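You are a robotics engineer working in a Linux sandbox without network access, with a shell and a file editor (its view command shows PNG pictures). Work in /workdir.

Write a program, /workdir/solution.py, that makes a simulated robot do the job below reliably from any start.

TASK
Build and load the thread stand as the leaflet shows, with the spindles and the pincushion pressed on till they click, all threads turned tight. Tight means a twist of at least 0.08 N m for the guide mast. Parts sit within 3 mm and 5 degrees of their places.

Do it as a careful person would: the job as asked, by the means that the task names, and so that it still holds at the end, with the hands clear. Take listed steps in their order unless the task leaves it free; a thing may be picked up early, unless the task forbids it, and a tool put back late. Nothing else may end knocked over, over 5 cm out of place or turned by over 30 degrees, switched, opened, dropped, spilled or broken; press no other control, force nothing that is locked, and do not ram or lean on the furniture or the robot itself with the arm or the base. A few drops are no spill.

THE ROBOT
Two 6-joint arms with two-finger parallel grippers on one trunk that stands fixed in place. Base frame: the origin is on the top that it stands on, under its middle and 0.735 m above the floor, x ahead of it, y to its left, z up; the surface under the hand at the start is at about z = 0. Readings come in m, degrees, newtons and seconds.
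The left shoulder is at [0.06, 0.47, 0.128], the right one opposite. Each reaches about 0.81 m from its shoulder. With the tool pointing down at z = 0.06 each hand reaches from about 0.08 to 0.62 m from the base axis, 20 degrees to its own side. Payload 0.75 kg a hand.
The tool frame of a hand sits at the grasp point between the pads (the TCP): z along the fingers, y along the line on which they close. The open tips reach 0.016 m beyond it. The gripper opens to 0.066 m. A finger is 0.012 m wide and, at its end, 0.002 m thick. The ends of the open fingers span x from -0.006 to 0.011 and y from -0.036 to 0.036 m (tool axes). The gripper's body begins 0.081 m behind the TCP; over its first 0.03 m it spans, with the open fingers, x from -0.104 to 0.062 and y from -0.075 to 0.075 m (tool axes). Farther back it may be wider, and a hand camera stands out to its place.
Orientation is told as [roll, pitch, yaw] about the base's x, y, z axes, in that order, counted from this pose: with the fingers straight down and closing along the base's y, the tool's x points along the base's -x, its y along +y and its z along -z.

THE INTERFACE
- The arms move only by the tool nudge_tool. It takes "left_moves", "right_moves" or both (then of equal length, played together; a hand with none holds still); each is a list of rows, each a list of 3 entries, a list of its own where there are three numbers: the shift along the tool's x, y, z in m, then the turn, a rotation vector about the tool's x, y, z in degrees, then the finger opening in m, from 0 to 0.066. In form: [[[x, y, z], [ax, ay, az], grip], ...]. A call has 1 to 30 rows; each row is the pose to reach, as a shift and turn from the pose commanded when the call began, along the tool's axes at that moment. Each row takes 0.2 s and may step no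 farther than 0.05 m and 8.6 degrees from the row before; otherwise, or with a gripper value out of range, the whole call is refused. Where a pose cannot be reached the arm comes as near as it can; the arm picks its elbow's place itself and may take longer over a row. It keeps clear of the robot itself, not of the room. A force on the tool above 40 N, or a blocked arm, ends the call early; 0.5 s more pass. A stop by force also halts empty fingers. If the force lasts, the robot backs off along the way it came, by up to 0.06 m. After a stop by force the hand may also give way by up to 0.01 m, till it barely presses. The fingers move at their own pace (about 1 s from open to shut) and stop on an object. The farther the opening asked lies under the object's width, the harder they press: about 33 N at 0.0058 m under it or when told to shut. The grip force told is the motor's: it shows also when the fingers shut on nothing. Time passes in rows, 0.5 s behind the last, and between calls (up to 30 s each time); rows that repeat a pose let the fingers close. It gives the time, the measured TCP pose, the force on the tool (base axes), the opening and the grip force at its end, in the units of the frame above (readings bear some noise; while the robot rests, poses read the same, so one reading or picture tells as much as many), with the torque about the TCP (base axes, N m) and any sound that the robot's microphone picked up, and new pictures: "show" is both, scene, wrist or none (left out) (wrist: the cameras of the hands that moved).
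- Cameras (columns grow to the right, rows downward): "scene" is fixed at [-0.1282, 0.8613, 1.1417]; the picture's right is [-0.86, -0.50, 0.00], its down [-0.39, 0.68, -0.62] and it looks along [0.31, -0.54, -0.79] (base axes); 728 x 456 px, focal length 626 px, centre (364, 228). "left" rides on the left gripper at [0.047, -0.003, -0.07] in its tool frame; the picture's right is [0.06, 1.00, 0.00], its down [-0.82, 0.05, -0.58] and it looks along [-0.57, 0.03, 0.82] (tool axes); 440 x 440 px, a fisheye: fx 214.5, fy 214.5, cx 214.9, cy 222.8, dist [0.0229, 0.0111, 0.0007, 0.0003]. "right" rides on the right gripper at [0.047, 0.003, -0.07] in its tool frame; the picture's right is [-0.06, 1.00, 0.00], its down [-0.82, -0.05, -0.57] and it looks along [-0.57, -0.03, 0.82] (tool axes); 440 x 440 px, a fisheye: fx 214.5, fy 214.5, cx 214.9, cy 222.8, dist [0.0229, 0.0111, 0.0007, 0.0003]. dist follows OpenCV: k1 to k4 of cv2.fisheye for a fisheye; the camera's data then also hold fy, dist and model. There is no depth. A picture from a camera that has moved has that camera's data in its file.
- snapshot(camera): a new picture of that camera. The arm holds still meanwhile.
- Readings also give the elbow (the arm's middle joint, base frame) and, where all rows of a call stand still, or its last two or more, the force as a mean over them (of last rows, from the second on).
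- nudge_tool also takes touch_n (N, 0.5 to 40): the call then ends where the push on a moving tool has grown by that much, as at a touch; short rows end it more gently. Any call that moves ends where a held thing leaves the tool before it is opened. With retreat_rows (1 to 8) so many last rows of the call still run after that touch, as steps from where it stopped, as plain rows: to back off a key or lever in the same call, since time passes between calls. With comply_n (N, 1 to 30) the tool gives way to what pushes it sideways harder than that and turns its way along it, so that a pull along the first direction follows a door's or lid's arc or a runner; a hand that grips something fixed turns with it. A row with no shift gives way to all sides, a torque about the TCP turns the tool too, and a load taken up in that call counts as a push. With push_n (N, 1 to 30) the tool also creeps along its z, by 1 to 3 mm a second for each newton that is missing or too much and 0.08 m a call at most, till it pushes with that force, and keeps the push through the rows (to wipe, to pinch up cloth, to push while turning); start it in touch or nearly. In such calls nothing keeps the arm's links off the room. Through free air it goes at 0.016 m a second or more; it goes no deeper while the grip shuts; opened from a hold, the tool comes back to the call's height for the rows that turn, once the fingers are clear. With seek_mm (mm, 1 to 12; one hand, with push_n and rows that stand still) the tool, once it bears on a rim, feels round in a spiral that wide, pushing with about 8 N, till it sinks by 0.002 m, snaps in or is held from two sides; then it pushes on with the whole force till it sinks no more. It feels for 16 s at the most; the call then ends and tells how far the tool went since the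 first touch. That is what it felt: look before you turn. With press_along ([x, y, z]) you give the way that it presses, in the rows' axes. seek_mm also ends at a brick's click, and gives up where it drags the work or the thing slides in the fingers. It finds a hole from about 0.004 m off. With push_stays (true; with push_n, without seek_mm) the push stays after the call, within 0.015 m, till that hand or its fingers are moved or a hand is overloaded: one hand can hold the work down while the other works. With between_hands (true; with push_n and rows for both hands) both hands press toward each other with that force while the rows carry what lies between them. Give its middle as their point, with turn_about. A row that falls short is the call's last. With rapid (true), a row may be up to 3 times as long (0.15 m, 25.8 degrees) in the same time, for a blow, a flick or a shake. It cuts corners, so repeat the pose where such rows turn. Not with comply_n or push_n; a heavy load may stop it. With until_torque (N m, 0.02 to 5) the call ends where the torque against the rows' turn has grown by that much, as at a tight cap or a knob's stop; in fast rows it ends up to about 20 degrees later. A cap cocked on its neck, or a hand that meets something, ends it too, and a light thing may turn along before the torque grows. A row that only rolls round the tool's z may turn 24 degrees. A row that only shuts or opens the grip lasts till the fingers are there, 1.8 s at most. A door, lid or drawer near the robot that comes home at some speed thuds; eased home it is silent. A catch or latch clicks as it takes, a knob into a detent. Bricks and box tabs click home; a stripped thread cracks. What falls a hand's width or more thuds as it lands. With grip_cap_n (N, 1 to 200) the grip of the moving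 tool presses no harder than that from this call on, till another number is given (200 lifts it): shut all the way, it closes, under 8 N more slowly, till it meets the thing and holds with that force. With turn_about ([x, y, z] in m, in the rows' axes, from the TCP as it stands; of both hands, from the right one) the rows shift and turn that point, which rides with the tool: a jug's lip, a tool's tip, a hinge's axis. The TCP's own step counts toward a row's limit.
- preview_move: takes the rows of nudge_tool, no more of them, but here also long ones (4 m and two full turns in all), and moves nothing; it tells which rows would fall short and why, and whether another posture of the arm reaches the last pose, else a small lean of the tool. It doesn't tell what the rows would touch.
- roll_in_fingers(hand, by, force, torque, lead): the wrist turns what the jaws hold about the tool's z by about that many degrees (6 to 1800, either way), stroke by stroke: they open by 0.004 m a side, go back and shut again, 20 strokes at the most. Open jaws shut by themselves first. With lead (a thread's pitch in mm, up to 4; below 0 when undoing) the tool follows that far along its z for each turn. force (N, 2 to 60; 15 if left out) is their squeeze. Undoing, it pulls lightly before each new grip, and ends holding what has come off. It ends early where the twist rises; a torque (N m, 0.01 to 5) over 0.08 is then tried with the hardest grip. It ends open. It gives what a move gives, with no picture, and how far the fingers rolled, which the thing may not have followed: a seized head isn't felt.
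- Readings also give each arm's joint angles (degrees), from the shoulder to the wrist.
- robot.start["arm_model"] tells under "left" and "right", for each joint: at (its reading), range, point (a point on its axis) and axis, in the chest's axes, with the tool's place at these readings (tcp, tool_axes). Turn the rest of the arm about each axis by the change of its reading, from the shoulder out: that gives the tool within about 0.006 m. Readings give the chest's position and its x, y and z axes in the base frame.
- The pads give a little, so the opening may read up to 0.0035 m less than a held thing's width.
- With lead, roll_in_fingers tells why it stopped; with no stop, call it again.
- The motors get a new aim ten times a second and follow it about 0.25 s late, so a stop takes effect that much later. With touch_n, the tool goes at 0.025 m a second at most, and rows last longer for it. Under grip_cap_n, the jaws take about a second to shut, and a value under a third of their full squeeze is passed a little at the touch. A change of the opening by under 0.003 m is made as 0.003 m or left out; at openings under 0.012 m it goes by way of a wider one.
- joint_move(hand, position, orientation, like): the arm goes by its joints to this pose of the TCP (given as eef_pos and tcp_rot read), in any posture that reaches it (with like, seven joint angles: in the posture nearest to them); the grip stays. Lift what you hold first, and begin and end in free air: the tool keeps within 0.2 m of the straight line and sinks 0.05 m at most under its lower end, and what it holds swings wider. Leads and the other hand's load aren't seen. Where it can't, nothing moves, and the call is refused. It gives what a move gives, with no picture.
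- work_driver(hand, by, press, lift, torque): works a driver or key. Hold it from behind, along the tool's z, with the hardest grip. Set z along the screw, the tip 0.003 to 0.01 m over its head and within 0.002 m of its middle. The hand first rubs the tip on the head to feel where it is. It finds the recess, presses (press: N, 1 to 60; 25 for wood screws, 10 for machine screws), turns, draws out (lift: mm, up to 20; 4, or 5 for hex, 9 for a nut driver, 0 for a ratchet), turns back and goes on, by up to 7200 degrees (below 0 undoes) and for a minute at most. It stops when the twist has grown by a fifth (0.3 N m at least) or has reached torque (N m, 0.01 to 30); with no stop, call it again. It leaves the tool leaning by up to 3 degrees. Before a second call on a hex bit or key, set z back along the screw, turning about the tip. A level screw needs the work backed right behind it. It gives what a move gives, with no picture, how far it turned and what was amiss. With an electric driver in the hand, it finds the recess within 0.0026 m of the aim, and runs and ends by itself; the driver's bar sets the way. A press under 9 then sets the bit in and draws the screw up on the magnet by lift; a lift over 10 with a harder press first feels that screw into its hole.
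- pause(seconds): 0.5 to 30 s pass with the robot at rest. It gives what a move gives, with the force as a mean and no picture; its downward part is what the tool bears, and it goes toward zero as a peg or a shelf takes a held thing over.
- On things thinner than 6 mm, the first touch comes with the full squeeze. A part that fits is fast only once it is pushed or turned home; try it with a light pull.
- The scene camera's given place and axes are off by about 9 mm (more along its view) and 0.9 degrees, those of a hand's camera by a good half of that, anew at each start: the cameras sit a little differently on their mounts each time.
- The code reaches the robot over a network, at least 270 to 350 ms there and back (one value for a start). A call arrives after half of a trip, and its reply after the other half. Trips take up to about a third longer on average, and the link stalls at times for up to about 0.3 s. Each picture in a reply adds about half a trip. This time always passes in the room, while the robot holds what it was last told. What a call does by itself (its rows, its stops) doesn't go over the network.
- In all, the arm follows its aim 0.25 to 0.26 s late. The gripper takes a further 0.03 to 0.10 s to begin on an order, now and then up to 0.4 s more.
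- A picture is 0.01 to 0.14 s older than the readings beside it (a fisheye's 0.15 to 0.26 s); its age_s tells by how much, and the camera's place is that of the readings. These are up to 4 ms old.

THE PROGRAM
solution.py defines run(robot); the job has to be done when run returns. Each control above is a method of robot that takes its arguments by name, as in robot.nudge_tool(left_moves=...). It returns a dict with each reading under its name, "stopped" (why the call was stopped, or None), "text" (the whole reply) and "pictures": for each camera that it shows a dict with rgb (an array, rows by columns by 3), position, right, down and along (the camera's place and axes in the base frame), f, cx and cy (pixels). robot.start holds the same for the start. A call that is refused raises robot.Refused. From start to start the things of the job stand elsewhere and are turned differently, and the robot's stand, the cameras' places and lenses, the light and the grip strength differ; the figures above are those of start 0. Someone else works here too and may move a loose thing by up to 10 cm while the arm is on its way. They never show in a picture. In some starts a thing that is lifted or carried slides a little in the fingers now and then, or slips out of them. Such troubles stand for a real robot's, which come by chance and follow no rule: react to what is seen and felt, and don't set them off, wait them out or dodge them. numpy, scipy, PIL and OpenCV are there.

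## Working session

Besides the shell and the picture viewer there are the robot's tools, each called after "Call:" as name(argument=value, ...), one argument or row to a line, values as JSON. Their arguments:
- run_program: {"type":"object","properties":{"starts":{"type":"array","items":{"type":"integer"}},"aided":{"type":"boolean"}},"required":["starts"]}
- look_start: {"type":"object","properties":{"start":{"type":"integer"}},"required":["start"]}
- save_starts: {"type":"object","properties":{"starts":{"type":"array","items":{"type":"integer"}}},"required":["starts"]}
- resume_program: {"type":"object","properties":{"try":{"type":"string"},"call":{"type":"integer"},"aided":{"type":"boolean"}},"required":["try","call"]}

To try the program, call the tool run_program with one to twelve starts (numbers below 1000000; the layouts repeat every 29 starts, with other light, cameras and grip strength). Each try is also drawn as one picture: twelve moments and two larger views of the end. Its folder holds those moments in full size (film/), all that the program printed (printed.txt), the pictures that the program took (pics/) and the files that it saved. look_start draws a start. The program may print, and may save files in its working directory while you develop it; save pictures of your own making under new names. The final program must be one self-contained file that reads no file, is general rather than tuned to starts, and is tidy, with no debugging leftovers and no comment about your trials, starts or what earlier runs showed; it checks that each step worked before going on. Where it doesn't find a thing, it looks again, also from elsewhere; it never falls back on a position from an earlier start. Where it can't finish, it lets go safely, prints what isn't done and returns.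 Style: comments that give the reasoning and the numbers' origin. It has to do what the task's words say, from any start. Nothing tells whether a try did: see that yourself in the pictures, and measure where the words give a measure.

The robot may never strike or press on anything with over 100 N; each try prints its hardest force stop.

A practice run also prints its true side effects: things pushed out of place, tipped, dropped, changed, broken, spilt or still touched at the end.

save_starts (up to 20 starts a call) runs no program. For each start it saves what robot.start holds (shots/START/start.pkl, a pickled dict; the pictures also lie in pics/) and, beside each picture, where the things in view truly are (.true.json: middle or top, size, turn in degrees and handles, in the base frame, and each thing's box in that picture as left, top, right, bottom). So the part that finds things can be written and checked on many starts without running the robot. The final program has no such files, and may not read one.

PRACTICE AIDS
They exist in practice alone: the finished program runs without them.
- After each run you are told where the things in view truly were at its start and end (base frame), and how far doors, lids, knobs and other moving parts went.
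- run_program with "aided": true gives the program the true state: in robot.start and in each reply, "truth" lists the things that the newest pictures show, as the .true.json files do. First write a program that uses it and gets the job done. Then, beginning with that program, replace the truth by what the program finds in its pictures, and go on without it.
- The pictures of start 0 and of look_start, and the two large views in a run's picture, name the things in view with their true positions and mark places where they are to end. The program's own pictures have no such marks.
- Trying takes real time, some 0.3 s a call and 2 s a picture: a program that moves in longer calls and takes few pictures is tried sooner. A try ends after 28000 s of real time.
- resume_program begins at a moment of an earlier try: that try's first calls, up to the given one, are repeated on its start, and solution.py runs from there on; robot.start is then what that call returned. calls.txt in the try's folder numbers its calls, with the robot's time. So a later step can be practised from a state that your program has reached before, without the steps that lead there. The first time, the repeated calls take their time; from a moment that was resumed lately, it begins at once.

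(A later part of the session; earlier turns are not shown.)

View /workdir/runs/032_start20/film.png

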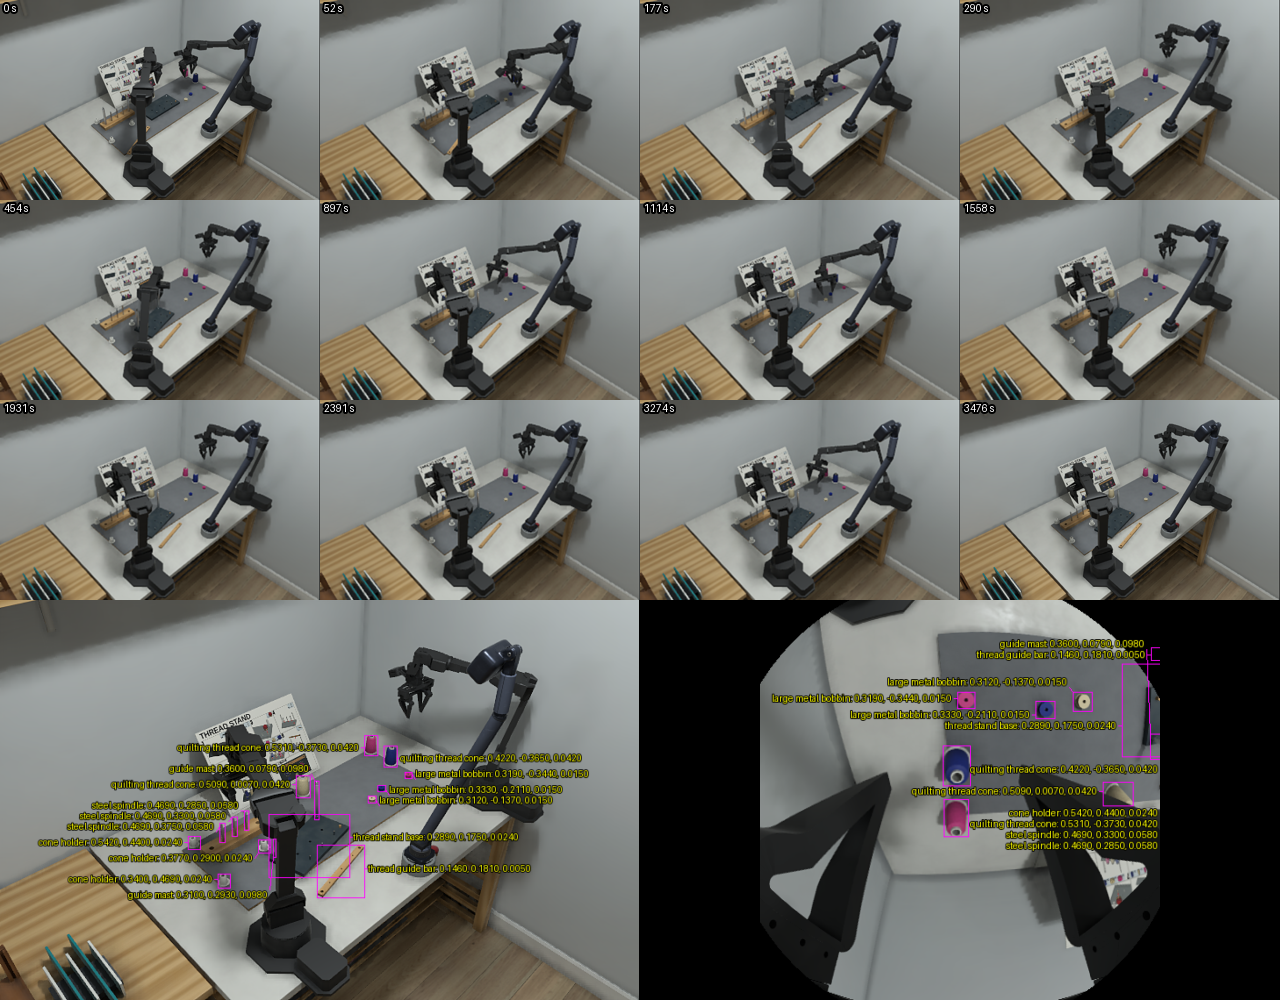

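```bash
cd /workdir && ls && wc -l src/*.py && cat dev.py
```

```text
V.pkl
__pycache__
bak
cal.pkl
dev.py
dry.py
dryall.sh
e1.py
e2.py
e3.py
e4.py
e5.py
e6.py
e7.py
e8.py
ed.py
found.pkl
geo.py
inhand025.pkl
jq.py
mont.py
parts025.pkl
pics
pk.py
runs
shots
sol_main.py
solution.py
src
start0
surv.pkl
t1.py
t10.py
t11.py
t12.py
t13.py
t14.py
t15.py
t16.py
t17.py
t18.py
t19.py
t2.py
t20.py
t21.py
t22.py
t23.py
t24.py
t25.py
t26.py
t27.py
t28.py
t29.py
t3.py
t30.py
t31.py
t32.py
t4.py
t40.py
t41.py
t42.py
t43.py
t44.py
t45.py
t46.py
t47.py
t48.py
t5.py
t50.py
t51.py
t52.py
t53.py
t54.py
t55.py
t56.py
t57.py
t58.py
t59.py
t6.py
t60.py
t61.py
t62.py
t63.py
t64.py
t65.py
t66.py
t67.py
t68.py
t69.py
t7.py
t70.py
t71.py
t72.py
t73.py
t74.py
t75.py
t76.py
t77.py
t78.py
t79.py
t8.py
t80.py
t81.py
t82.py
t83.py
t84.py
t85.py
t86.py
t87.py
t88.py
t89.py
t9.py
t90.py
t91.py
t92.py
t93.py
t94.py
t95.py
t96.py
t97.py
t98.py
tools_sum.py
tr.sh
v
vis.py
xp.py
   154 src/p1_geometry.py
   255 src/p2_edges.py
    52 src/p2b_shapes.py
   174 src/p3_calibration.py
   183 src/p4_motion.py
   136 src/p5_parts.py
   307 src/p6_finding.py
   399 src/p7_planning.py
   432 src/p8_handling.py
   388 src/p9_job.py
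  2480 total
"""development helpers: load the parts, draw fits"""
import glob,sys,pickle,time,os
os.environ['OMP_NUM_THREADS']='1'; os.environ['OPENBLAS_NUM_THREADS']='1'
for _f in sorted(glob.glob(os.environ.get('SRC','/workdir/src')+'/p*.py')): exec(compile(open(_f).read(),_f,'exec'),globals())
np.set_printoptions(precision=2,suppress=True,linewidth=200)
def overlay(view,items,k=2,crop=None,mask=False,gamma=.75):
    """items: (pose in world, outline)"""
    im=cv2.resize(view.rgb,None,fx=k,fy=k,interpolation=cv2.INTER_CUBIC); im=np.uint8(255*(im/255)**gamma)
    if mask: m=cv2.resize(view.free,None,fx=k,fy=k,interpolation=cv2.INTER_NEAREST)==0; im[m,2]=np.minimum(im[m,2],215)+40
    for M,outline in items:
        C=inverse(view.camera)@M; E=outline(inverse(C)[:3,3]); uv=view.project(apply(C,E[:,:3])); ok=view.shows(uv)
        if not ok.any(): continue
        st,_=edge_profiles(view,C,outline,2); d,h=nearest_edges(st,2)
        for q,g in zip(uv[ok],(h>EDGE_FLOOR)&(abs(d)<1)):
            cv2.circle(im,tuple(np.int32((q+.5)*k*16-8)),14,(0,255,0) if g else (255,0,0),-1,cv2.LINE_AA,4)
    if crop is not None: x,y,w=[int(c*k) for c in crop]; im=cv2.getRectSubPix(im,(2*w,2*w),(x,y))
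    return im
def sheet(ims,cols,out='/workdir/v/m.png'):
    h=max(i.shape[0] for i in ims); w=max(i.shape[1] for i in ims)
    ims=[cv2.copyMakeBorder(np.ascontiguousarray(i),0,h-i.shape[0],0,w-i.shape[1],0) for i in ims]
    while len(ims)%cols: ims.append(np.zeros_like(ims[0]))
    cv2.imwrite(out,np.vstack([np.hstack(ims[i:i+cols]) for i in range(0,len(ims),cols)])[:,:,::-1])

# ---------------- harness
import copy,json
class Spy:
    """wraps the robot: counts and logs calls (without pixels), keeps the truth"""
    def __init__(s,robot,n=0,verbose=True):
        s.r=robot; s.start=robot.start; s.n=n; s.Refused=robot.Refused; s.truth={}; s.verbose=verbose
        s.f=open('log.pkl','wb'); s.t=open('trace.txt','w'); s.rec('start',{},robot.start)
    def rec(s,name,k,r):
        q=dict(r); q.pop('arm_model',None)
        q['pictures']={c:dict(p,rgb=cv2.imencode('.png',p['rgb'])[1]) for c,p in (r.get('pictures') or {}).items()}
        pickle.dump((s.n,name,k,q),s.f); s.f.flush()
        txt=' '.join(l for l in r.get('text','').split('\n') if not l.startswith(('left_','right_','chest','t:','left joints allow','right joints allow','stops so far','hardest press')))
        kk={a:(len(b) if a.endswith('moves') else b) for a,b in k.items()}
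        h='left' if 'left_moves' in k or k.get('hand')=='left' else 'right'
        rd='' if 't' not in r else 't%.1f %s %s F%s T%s w%.1f f%.0f'%(r['t'],np.array(r[h+'_eef_pos'])*1e3,r[h+'_tcp_rot'],r[h+'_ft_force'],r[h+'_wrist_torque'],r[h+'_width']*1e3,r[h+'_finger_force'])
        print(s.n,name,kk,rd,'STOP:'+r['stopped'] if r.get('stopped') else '',txt if name!='snapshot' else '',file=s.t,flush=True)
    def note(s,*a): print('  #',*a,file=s.t,flush=True)
    def __getattr__(s,name):
        f=getattr(s.r,name)
        def g(**k):
            r=f(**k); s.n+=1; s.rec(name,k,r); return r
        return g
def read_log(folder):
    f=open(folder+'/log.pkl','rb'); L=[]
    while True:
        try: n,name,k,r=pickle.load(f)
        except EOFError: return L
        for p in r['pictures'].values(): p['rgb']=cv2.imdecode(p['rgb'],1)
        L.append((n,name,k,r))
def save(rig,name,**extra):
    r=rig.robot; rig.robot=None; rep=rig.reply; rig.reply={k:v for k,v in rep.items() if k not in('pictures','arm_model')}
    pickle.dump((r.n,rig,extra),open(f'cp_{name}.pkl','wb')); rig.robot=r; rig.reply=rep; r.note('checkpoint',name,r.n)
def load(robot,path):
    n,rig,extra=pickle.load(open('/workdir/runs/'+path,'rb')); rig.robot=Spy(robot,n); rig.reply.update(robot.start); return rig,extra
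def start_no(): return int(os.getcwd().split('start')[-1])
def truth0(s):
    allt={}
    for c in ['scene','left','right']:
        for t in json.load(open(f'/workdir/shots/{s%29}/pics/000_{c}.true.json'))['things']: allt[(t['name'],tuple(t['centre']))]=t
    return [t for k,t in sorted(allt.items())]
def side_view(v,origin,xdir,ydir,xr,yr,k=6,grid=10,gamma=.7):
    """rectify onto a plane: ranges in mm, k px/mm, y up"""
    xs=np.arange(xr[0],xr[1],1/k); ys=np.arange(yr[1],yr[0],-1/k); X,Y=np.meshgrid(xs,ys)
    uv=v.pixels(np.array(origin)+MM*(X[...,None]*np.array(xdir)+Y[...,None]*np.array(ydir))).astype(np.float32)
    im=cv2.remap(v.rgb,uv[...,0],uv[...,1],cv2.INTER_CUBIC); im=np.uint8(255*(im/255)**gamma); o=im.copy()
    for x in range(int(np.ceil(xr[0]/grid))*grid,xr[1],grid): c=int((x-xr[0])*k); cv2.line(o,(c,0),(c,9999),(0,255,255),1); cv2.putText(im,str(x),(c+2,12),0,.35,(255,255,0))
    for y in range(int(np.ceil(yr[0]/grid))*grid,yr[1],grid): c=int((yr[1]-y)*k); cv2.line(o,(0,c),(9999,c),(0,255,255),1); cv2.putText(im,str(y),(0,c-2),0,.35,(255,255,0))
    return cv2.addWeighted(im,.8,o,.2,0)
def survey_log(s,run='020'):
    L=read_log(f'/workdir/runs/{run}_start{s}'); cal=Calibration(L[0][3]); V=[]; rep=dict(L[0][3])
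    for n,name,k,r in L[1:]:
        rep.update(r)
        if name=='snapshot' and k['camera']!='scene': h=k['camera']; v=View(h,r['pictures'][h],rep[h+'_width'],cal.mount[h]); cal.locate(v); V.append(v)
    return cal,V
SURVEYS=(0,1,2,6,7,11,13,16,22,24,26,28)

# ---------------- running the job in practice
import traceback
def hook(spy):
    def debug(*a):
        if a[0] in('step','trouble'):
            save(a[1],f'{a[0]}{a[2]}_{spy.n}')
        elif a[0]=='picture':
            _,view,M,kind=a; im=overlay(view,[(M,kind.outline)],k=2)
            cv2.imwrite(f'ov_{spy.n:04d}_{kind.name.replace(" ","_")}.jpg',im[:,:,::-1])
        elif a[0]=='learn': spy.note(*a)
        elif a[0]=='note': spy.note(*a[1:])
    return debug
def main(robot,resume=None,until=None):
    global DEBUG
    t0=time.process_time()
    if resume:
        b,extra=load(robot,resume)
    else: b=Builder(Spy(robot))
    DEBUG=hook(b.robot)
    try:
        if not resume:
            b.search(b.survey()); save(b,f'found_{b.robot.n}')
        if until: del STEPS[until:]; CLICKING[:]=[n for n in CLICKING if n<until] or [0]
        b.build(); print('DONE')
    except Trouble as t: print('GAVE UP',t)
    except Exception: print(traceback.format_exc()[-900:])
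    if not until: b.clear_hands()
    print('calls',b.robot.n,'cpu %.0f'%(time.process_time()-t0),'t',b.reply['t'])
import copyreg
def kind_by_name(n): return next(k for k in [*PARTS,PLATE,EASEL,POST,HAND,FOOT] if k.name==n)
copyreg.pickle(Kind,lambda k:(kind_by_name,(k.name,)))
class End(Exception): pass
class Replay:
    """gives the recorded replies of a try, whatever is asked"""
    Refused=End
    def __init__(s,folder,n=0,stop=10**9,quiet=True):
        s.L=read_log('/workdir/runs/'+folder); s.start=s.L[0][3]; s.L=[e for e in s.L[1:] if e[0]>n]; s.n=n; s.stop=stop; s.quiet=quiet
    def note(s,*a):
        if not s.quiet: print('  #',*a)
    def __getattr__(s,name):
        def g(**k):
            if not s.L or s.n>=s.stop: raise End()
            s.n,nm,kk,r=s.L.pop(0); assert nm==name,(s.n,nm,name); return r
        return g
def views_from(b,folder,calls):
    """views of recorded snapshots, located with b's calibration"""
    rep={}; V=[]
    for n,name,k,r in read_log('/workdir/runs/'+folder):
        rep.update(r)
        if name=='snapshot' and n in calls:
            h=k['camera']; v=View(h,r['pictures'][h],rep[h+'_width'],b.calibration.mount[h]); v.white=b.white[h]; b.calibration.locate(v); v.n=n; V.append(v)
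    return V
def cp(path):
    return pickle.load(open(glob.glob('/workdir/runs/'+path)[-1],'rb'))[1]
def recs(kind=None,ctx=None,runs=None):
    """recorded looks (t74): dicts with run,n,ctx,kind,view,pose(world)"""
    out=[]
    for f in sorted(glob.glob('/workdir/v/rec_*.pkl')):
        run=f.split('rec_')[1][:-4]
        if runs and not any(run.endswith(r) for r in runs): continue
        last=None
        for e in pickle.load(open(f,'rb')):
            if e[0]=='pick': last=e[1]
            if e[0] in('pick','peck','down') or kind and kind not in e[2] or ctx and e[0] not in ctx: continue
            if e[0]=='track': o=dict(in_hand=e[3],doubt=e[4],view=e[5],camera=e[6],bumped=e[7],pose=e[5].tool@e[3],pick=last)
            elif len(e)<7: continue
            else: o=dict(pose=e[3],view=e[4],plate=e[5],mat=e[6])
            o.update(run=run,n=e[1],ctx=e[0],kind=kind_by_name(e[2])); v=o['view']; v.rgb=cv2.imdecode(v.rgb,1); v.free=cv2.imdecode(v.free,0); out.append(o)
    return out
def zoom(o,M=None,outline=None,k=5,w=45,text=''):
    M=o['pose'] if M is None else M; v=o['view']; c=v.pixels(apply(M,o['kind'].middle))
    im=overlay(v,[(M,outline)] if outline else [],k=k,crop=(*c,w)); im=np.ascontiguousarray(im)
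    cv2.putText(im,'%s:%d %s'%(o['run'][-1],o['n'],text),(3,16),0,.55,(255,255,0),2); return im
_logs={}
def snaps(run):
    """call number -> (hand, picture with png, width)"""
    if run not in _logs:
        f=open(f'/workdir/runs/{run}/log.pkl','rb'); D={}; rep={}
        while True:
            try: n,name,k,r=pickle.load(f)
            except EOFError: break
            rep.update(r)
            if name=='snapshot' and k['camera']!='scene': D[n]=(k['camera'],r['pictures'][k['camera']],rep[k['camera']+'_width'])
        _logs.clear(); _logs[run]=D
    return _logs[run]
class State:
    """a dumped moment (t84): .b acts as a Builder without a robot, .view is the look"""
    def __init__(s,run,e):
        s.what,s.n,s.words,s.ctx=e[:4]; s.run=run; d=pickle.loads(e[4]); b=s.b=Builder.__new__(Builder)
        b.calibration,b.scene,b.white,b.done,b.mounted=d['cal'],d['scene'],d['white'],d['done'],d['mounted']; b.note=lambda *a:None
        b.arms={h:type('A',(),dict(hand=h,load=l,jitter=j,width=w,tool=t))() for h,(l,j,w,t) in d['arms'].items()}
        if s.what=='look': s.arm=b.arms[s.words]; s.view=s.view_of(s.n)
        else: s.arm=next((a for a in b.arms.values() if a.load),None)
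    def view_of(s,n):
        h,p,w=snaps(s.run)[n]; v=View(h,dict(p,rgb=cv2.imdecode(p['rgb'],1)),w,s.b.calibration.mount[h]); v.white=s.b.white[h]; s.b.calibration.locate(v); v.n=n; return v
def dumps(run): return pickle.load(open(f'/workdir/v/st_{run}.pkl','rb'))
def states(run,a=0,b=10**9,what=('look',)): return (State(run,e) for e in dumps(run) if a<=e[1]<=b and e[0] in what)
def state_at(run,n,what='look'): return next(states(run,n,n,(what,)))
```

```bash
cd /workdir && cat src/p6_finding.py
```

```text
# ----------------------------------------------------------------------------
# Finding things. Where the pictures, laid out on a level plane, agree on a
# part's colour, its outline is tried in each way in which it can lie.
# ----------------------------------------------------------------------------
CELL = 0.0025
TABLE = np.stack(np.meshgrid(np.arange(0.05, 0.8, CELL), np.arange(-0.6, 0.65, CELL), indexing="ij"), -1)


def from_above(views, height, feature):
    """The mean of feature(view), a picture, over the views, as laid out on a level plane.
    A view counts the more, the nearer it is. Gives also the sum of the weights."""
    points = np.dstack([TABLE, np.full(TABLE.shape[:2], height)])
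    total, weights = 0, 1e-3
    for view in views:
        pixels = view.pixels(points).astype(np.float32)
        weight = view.shows(pixels) * (0.3 / np.linalg.norm(points - view.camera[:3, 3], axis=-1)) ** 2
        total = total + weight * cv2.remap(np.float32(feature(view)), pixels, None, cv2.INTER_LINEAR)
        weights = weights + weight
    return total / weights, weights


def best_rectangle(image, half, rim, yaws):
    """x, y and yaw of the rectangle in which the image stands out most from a rim round it."""
    size = int((norm(half) + 2 * rim) / CELL)
    grid = CELL * np.mgrid[-size:size + 1, -size:size + 1].transpose(1, 2, 0)
    found = []
    for yaw in yaws:
        beyond = (abs(grid @ about_z(yaw)[:2, :2]) - half).max(-1)
        inner, outer = (-rim < beyond) & (beyond < 0), (0 < beyond) & (beyond < rim)
        score = cv2.filter2D(image, -1, inner / inner.sum() - outer / outer.sum(),
                             borderType=cv2.BORDER_REPLICATE)
        found.append((score.max(), *TABLE.reshape(-1, 2)[score.argmax()], yaw))
    return np.array(max(found)[1:])


def logarithm(view):
    return np.log(cv2.GaussianBlur(np.float32(view.rgb), (0, 0), 0.7) + 6)


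def darkness(view):
    level = logarithm(view).mean(2)
    return np.clip(np.percentile(level[view.free > 0], 90) - level, 0, 0.6)


def plate_tint(view):
    tint = logarithm(view) @ [-1, 0.5, 0.5]
    return np.clip(tint - np.median(tint[view.free > 0]), -0.05, 0.25)


def likeness(rgb, colour):
    """From 0 to 1 for each white-balanced pixel: how much it is of this colour."""
    red, green, blue = np.moveaxis(rgb, -1, 0)
    tone = (red - green + 1j * (blue - (red + green) / 2)) / ((red + green + blue) / 3 + 8) / colour.tone
    return np.clip(abs(tone) / 0.3 - 1, 0, 1) * np.exp(-0.5 * (np.angle(tone) / colour.spread) ** 2)


def spots(view, size, operation):
    """How much darker (black hat) or brighter (top hat) than round about the things are that
    are narrower than size px in every direction; edges and stripes don't count."""
    level, line = logarithm(view).min(2), np.eye(size, dtype=np.uint8)
    lines = np.ones((1, size), np.uint8), np.ones((size, 1), np.uint8), line, line[::-1].copy()
    return np.min([cv2.morphologyEx(level, operation, line) for line in lines], 0)


def evidence(kind, view):
    if kind.colours:
        rgb = cv2.GaussianBlur(np.float32(view.rgb / view.white), (0, 0), 0.8)
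        return np.max([likeness(rgb, colour) for colour in kind.colours], 0)
    # A white holder is bright on the mat; on the white table, only its dark bore gives it away.
    amid_white = cv2.erode(darkness(view), np.ones((13, 13))) < 0.3
    bore = cv2.dilate(spots(view, 13, cv2.MORPH_BLACKHAT) * amid_white, np.ones((5, 5)))
    return 3 * (np.clip(bore - 0.1, 0, 0.3) + np.clip(spots(view, 35, cv2.MORPH_TOPHAT) - 0.3, 0, 0.1))


def masked(view, things):
    """A copy of the view without what these things cover."""
    view = copy.copy(view)
    view.free = view.free.copy()
    for thing in things:
        view.cover(thing.points)
    return view


def views_of(point, views, things, count=4):
    """The nearest views that show a point, without what stands before it."""
    found = []
    for view in sorted(views, key=lambda view: norm(view.camera[:3, 3] - point)):
        eye = view.camera[:3, 3]
        if len(found) < count and view.shows(view.pixels(point)):
            ray = np.linspace(point, eye, 40)[1:]
            found.append(masked(view, [thing for thing in things if thing.kind not in (PLATE, EASEL)
                                       and 0 < thing.distance(ray).argmin() and thing.distance(ray).min() < 0.15]))
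    return found


def colour_match(kind, views, where):
    """How well the side of a part that faces the cameras shows its colours, from 0 to 1. Of two
    colours, the second begins 10.5 mm above the foot, as on the pincushion; each has to be there."""
    matches, zones = [], []
    for view in views:
        toward = unit(apply(inverse(where), view.camera[:3, 3]) - kind.middle)
        # Rays from a little inside the part toward the camera; what counts is where they leave it.
        rays = (0.85 * kind.skin + 0.15 * kind.middle)[:, None] + np.linspace(0, 2 * kind.radius, 24)[:, None] * toward
        inside = np.cumsum(kind.distance(rays) < 0.001, 1).argmax(1)
        points = rays[np.arange(len(rays)), inside][inside < 8]
        pixels = view.pixels(apply(where, points))
        rgb, zone = view.colours(pixels) / view.white, (points[:, 2] > 0.0105) * (len(kind.colours) - 1)
        matches += list(np.choose(zone, [likeness(rgb, colour) for colour in kind.colours])[view.shows(pixels)])
        zones += list(zone[view.shows(pixels)])
    counts = np.bincount(zones, minlength=1)
    return (np.bincount(zones, matches, 1) / (counts + 1))[counts >= 0.3 * counts.max()].min()


def fit_pose(kind, views, where, shift, rise, tilt, spin=0.0):
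    """The part's pose near a guess that is so uncertain, and its merit from 0 to 1: the
    share of its edges that is found, lessened if its colour is missing."""
    if not views:
        return where, 0.0
    spread, middle = np.r_[shift, shift, rise, tilt, tilt, spin], apply(where, kind.middle)
    cameras = [inverse(view.camera) for view in views]

    def part_at(z):
        step = spread * z[:6]
        return pose(middle + step[:3], where[:3, :3] @ turn(step[3:])) @ pose(-kind.middle)

    def place(z):
        # Each picture may be off by about a pixel against the others.
        part, slips = part_at(z), 0.2 * DEG * z[6:].reshape(-1, 2)
        return [pose(rotation=turn([*slip, 0])) @ camera @ part for slip, camera in zip(slips, cameras)]

    def merit_of(fit):  # a few edge points, or a pose far from the guess, prove little
        return fit.found.sum() / (fit.seen.sum() + 12) - 0.01 * max(0, fit.z[:6] @ fit.z[:6] - 8)

    fit = fit_outlines([(view, kind.outline) for view in views], place, 6 + 2 * len(views))
    merit = merit_of(fit)
    if kind.colours and 0.2 < merit < 0.7:
        close = fit_outlines([(view, any_shade(kind.outline)) for view in views], place, len(fit.z), fit.z)
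        if merit_of(close) - 0.1 > merit:  # it has more edges to choose from
            fit, merit = close, merit_of(close) - 0.1
    if kind.colours:
        match = colour_match(kind, views, part_at(fit.z))
        if DEBUG: DEBUG(kind.name, 'tilt %.0f edges %.2f colour %.2f' % (angle_between(part_at(fit.z)[:3, 2], UP) / DEG, merit, match))
        merit *= min(1.0, 0.3 + 1.3 * match)  # bores, tubes and flanges take up a part of it
    return part_at(fit.z), merit


def plate_place(views):
    """x, y and yaw of the plate, from its tint; the wooden peg tells its ends apart."""
    x, y, yaw = best_rectangle(from_above(views, MAT_TOP + PLATE_TOP, plate_tint)[0],
                               PLATE_HALF, 0.02, DEG * np.arange(0, 180, 4))
    warmth = from_above(views, MAT_TOP + PLATE_TOP + 0.005, lambda view: evidence(CUSHION, view))[0]
    pegs = [apply(flat_pose(x, y, yaw + half_turn), PEG)[:2] for half_turn in (0, np.pi)]
    yaw += np.pi * np.argmax([warmth[np.linalg.norm(TABLE - peg, axis=-1) < 0.016].max(initial=0) for peg in pegs])
    return x, y, wrap(yaw)


def easel_pose(views, mat):
    """The easel stands 0.03 m behind the mat and leans back by 30 degrees. The dark panel
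    of its leaflet lies 0.05 m up the slope and 0.1 m to the right of the middle."""
    slope = mat @ pose((0, MAT_HALF[1] + 0.029, -MAT_TOP), turn(-30 * DEG * EX))
    along = np.arange(-0.15, 0.35, 0.004)
    points = apply(slope, np.stack(np.broadcast_arrays(along[:, None], 0, np.linspace(0.03, 0.07, 5)), -1))
    total, count = 0, 0.3
    for view in views:
        pixels = view.pixels(points).astype(np.float32)
        total = total + view.shows(pixels) * cv2.remap(darkness(view), pixels, None, cv2.INTER_LINEAR)
        count = count + view.shows(pixels)
    panel = along[gaussian_filter1d((total / count).mean(1), 10).argmax()]
    return slope @ pose((panel - 0.1, 0, 0))


SURE = 0.45  # a merit that wrong places stay well under
DEBUG = None


class Scene:
    """What is known to be on the table, apart from what the hands hold."""

    def __init__(self, calibration):
        self.calibration = calibration
        self.plate = Thing(PLATE, None)
        self.retries = 0  # how often the step at hand has failed
        self.things = [Thing(POST, np.eye(4))] + [Thing(FOOT, pose(shoulder * [1, 1, 0])) for shoulder in SHOULDER.values()]

    @property
    def mat(self):
        return self.calibration.frame("mat")

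    def all(self, kind):
        return [thing for thing in self.things if thing.kind is kind]

    def loose(self, kind):
        return [thing for thing in self.all(kind) if thing.carrier is not self.plate]

    def without(self, *left_out):
        return [thing for thing in self.things if thing not in left_out]

    def forget(self, thing):
        self.things = [other for other in self.things if thing not in (other, other.carrier)]

    def update(self):
        """Move the plate to where the filter has it, and all things along with their carriers."""
        self.plate.pose = self.calibration.frame("plate")
        for thing in self.things:
            if thing.carrier is not None:
                thing.pose = thing.carrier.pose @ thing.seat

    def landmarks(self, eye, mounted):
        """Outlines, in the plate's frame, of what an eye sees of those mounted parts that have no play.
        The more is mounted, the less shows of the plate itself."""
        for thing in mounted:
            if thing.kind not in (HOLDER, BAR, *CONES):
                edges = any_shade(thing.kind.outline)(apply(inverse(thing.pose), eye))
                if thing.kind in RODS:  # lower down, they mirror what is behind them
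                    edges = edges[edges[:, 2] > 2 * thing.kind.middle[2] - 0.03]
                # Points that lie within about 3 px of each other tell no more than one.
                edges = edges[np.unique(np.round(70 * unit(apply(thing.pose, edges[:, :3]) - eye)), True, axis=0)[1]]
                rays = np.linspace(apply(thing.pose, edges[:, :3]), eye, 60, axis=1)
                hidden = [other.distance(rays).min(1) < 0.002 for other in self.without(thing) if other.carrier is self.plate]
                edges = edges[~np.any(hidden + [np.zeros(len(edges))], 0)]
                edges[:, :3] += thing.seat[:3, 3]
                yield lambda _, edges=edges: edges

    def ground(self, points):
        """The height of the mat, or of the bare table, under points."""
        return MAT_TOP * (abs(apply(inverse(self.mat), points)[..., :2]) < MAT_HALF).all(-1)

    def on_table(self, points):
        """How far points are from the table's nearest edge."""
        return (TABLE_HALF - abs(apply(inverse(self.mat), points)[..., :2])).min(-1)

    def off_walls(self, points):
        """How far points are from the walls, which stand along the table's right and far edges."""
        return (TABLE_HALF - apply(inverse(self.mat), points)[..., :2]).min(-1)

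    def levels(self, kind):
        """What a part can lie on: each a frame in its top face and its half sizes."""
        blocks = [(thing.pose, thing.kind.solids[0].half) for thing in self.all(PLATE) + self.all(RACK) if kind is not RACK]
        return [(self.mat, MAT_HALF)] + [(shifted(where, 2 * half[2] * UP), half[:2]) for where, half in blocks]

    def rested(self, kind, xy, rotation):
        """The pose of a part so turned, with its middle over xy, let down till it touches."""
        where = pose((*xy, 0), rotation) @ pose(-kind.middle)
        points = apply(where, kind.points)
        floor = np.max([top[2, 3] * (abs(apply(inverse(top), points)[:, :2]) < half).all(1)
                        for top, half in self.levels(kind)], 0)
        return shifted(where, (floor - points[:, 2]).max() * UP)

    def lying(self, kind, xy, yaw=0.0):
        """The ways in which a part can lie at a place, the likeliest first: each a pose, how
        uncertain its tilt is, and a handicap for the freedom that this gives the fit."""
        flat = self.rested(kind, xy, about_z(yaw))
        yield flat, 0.5 * DEG, 0.0
        for (top, half), axis in itertools.product(self.levels(kind), (0, 1)):
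            local = apply(inverse(top) @ flat, kind.points)
            sign = np.sign(local[:, axis].mean())
            beyond = sign * local[:, axis] - half[axis]
            if beyond.min() < 0.005 and beyond.mean() > -0.006 and abs(local[:, 1 - axis]).min() < half[1 - axis]:
                # With its middle past an edge, it tips over that edge till its far side lands.
                for reach in beyond.max() + np.array([-0.003, 0.003]):
                    slope = np.arcsin(min(0.7, MAT_TOP / max(reach, MM)))
                    tipped = turn(slope * sign * np.cross(UP, top[:3, axis])) @ about_z(yaw)
                    yield self.rested(kind, xy, tipped), 0.2 * slope + DEG, 0.03
        for tilt in kind.rests:
            for heading in np.arange(0, 2 * np.pi, np.pi / 6) if tilt < 3 else [0]:
                yield self.rested(kind, xy, about_z(heading) @ about_y(tilt)), (9 if tilt < 3 else 2) * DEG, 0.06

    def identify(self, kind, views, xy, shift, yaw=0.0, last=None):
        """The best of the ways in which a part can lie near xy, or lay when last seen: (merit, pose)."""
        best, spin = (-1.0, None), 0 if kind.round else 2 * DEG
        guesses = list(self.lying(kind, xy, yaw))
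        if last is not None and angle_between(last[:3, 2], UP) > 2 * DEG:
            guesses.insert(0, (self.rested(kind, xy, last[:3, :3]), 2 * DEG, 0.01))
        for guess, tilt, handicap in guesses:
            if best[0] < 0.85 - 2 * handicap:
                where, merit = fit_pose(kind, views, guess, shift, 0.0007 + 0.02 * tilt, tilt, spin)
                if not handicap:  # it stands flat, which tells its height and tilt better than a picture
                    where = self.rested(kind, apply(where, kind.middle)[:2], about_z(yaw_of(where)))
                best = max(best, (merit - handicap, where), key=lambda entry: entry[0])
        return best

    def find(self, kind, views, count=1):
        """The best few places, as (merit, pose), for parts of a kind that are not known yet."""
        height = 0.034 if kind is HOLDER else MAT_TOP + kind.middle[2]
        known = [thing for thing in self.things if thing.kind not in (PLATE, POST, FOOT)]
        votes, weights = from_above([masked(view, known) for view in views], height,
                                    lambda view: evidence(kind, view))
        votes *= weights / (weights + 0.3)
        if not kind.round:
            *xy, yaw = best_rectangle(votes, kind.solids[0].half[:2], 0.02, DEG * np.arange(0, 180, 3))
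            return [self.identify(kind, views_of(np.r_[xy, height], views, known), xy, 0.005, yaw)]
        inner, outer = (cv2.GaussianBlur(votes, (0, 0), part * kind.radius / CELL) for part in (0.28, 1.0))
        points = np.dstack([TABLE, np.full(votes.shape, 0.04)])
        votes = (inner - outer) * (self.on_table(points) > 0.025)
        for thing in self.things:
            votes[thing.distance(points) < 0.2 * kind.radius] = 0
        found = []
        while len(found) < count + 3 and sum(merit > SURE for merit, _ in found) < count and votes.max() > 0.1:
            xy = TABLE.reshape(-1, 2)[votes.argmax()]
            merit, where = self.identify(kind, views_of(np.r_[xy, height], views, known, 3), xy, 0.3 * kind.radius)
            if DEBUG: DEBUG('==', kind.name, xy / MM, votes.max(), merit)
            votes[np.linalg.norm(TABLE - xy, axis=-1) < 1.7 * kind.radius] = 0
            if all(norm(apply(where, kind.middle) - apply(other, kind.middle)) > 0.02 for _, other in found):
                found.append((merit, where))
        return sorted(found, key=lambda entry: -entry[0])[:count]
```

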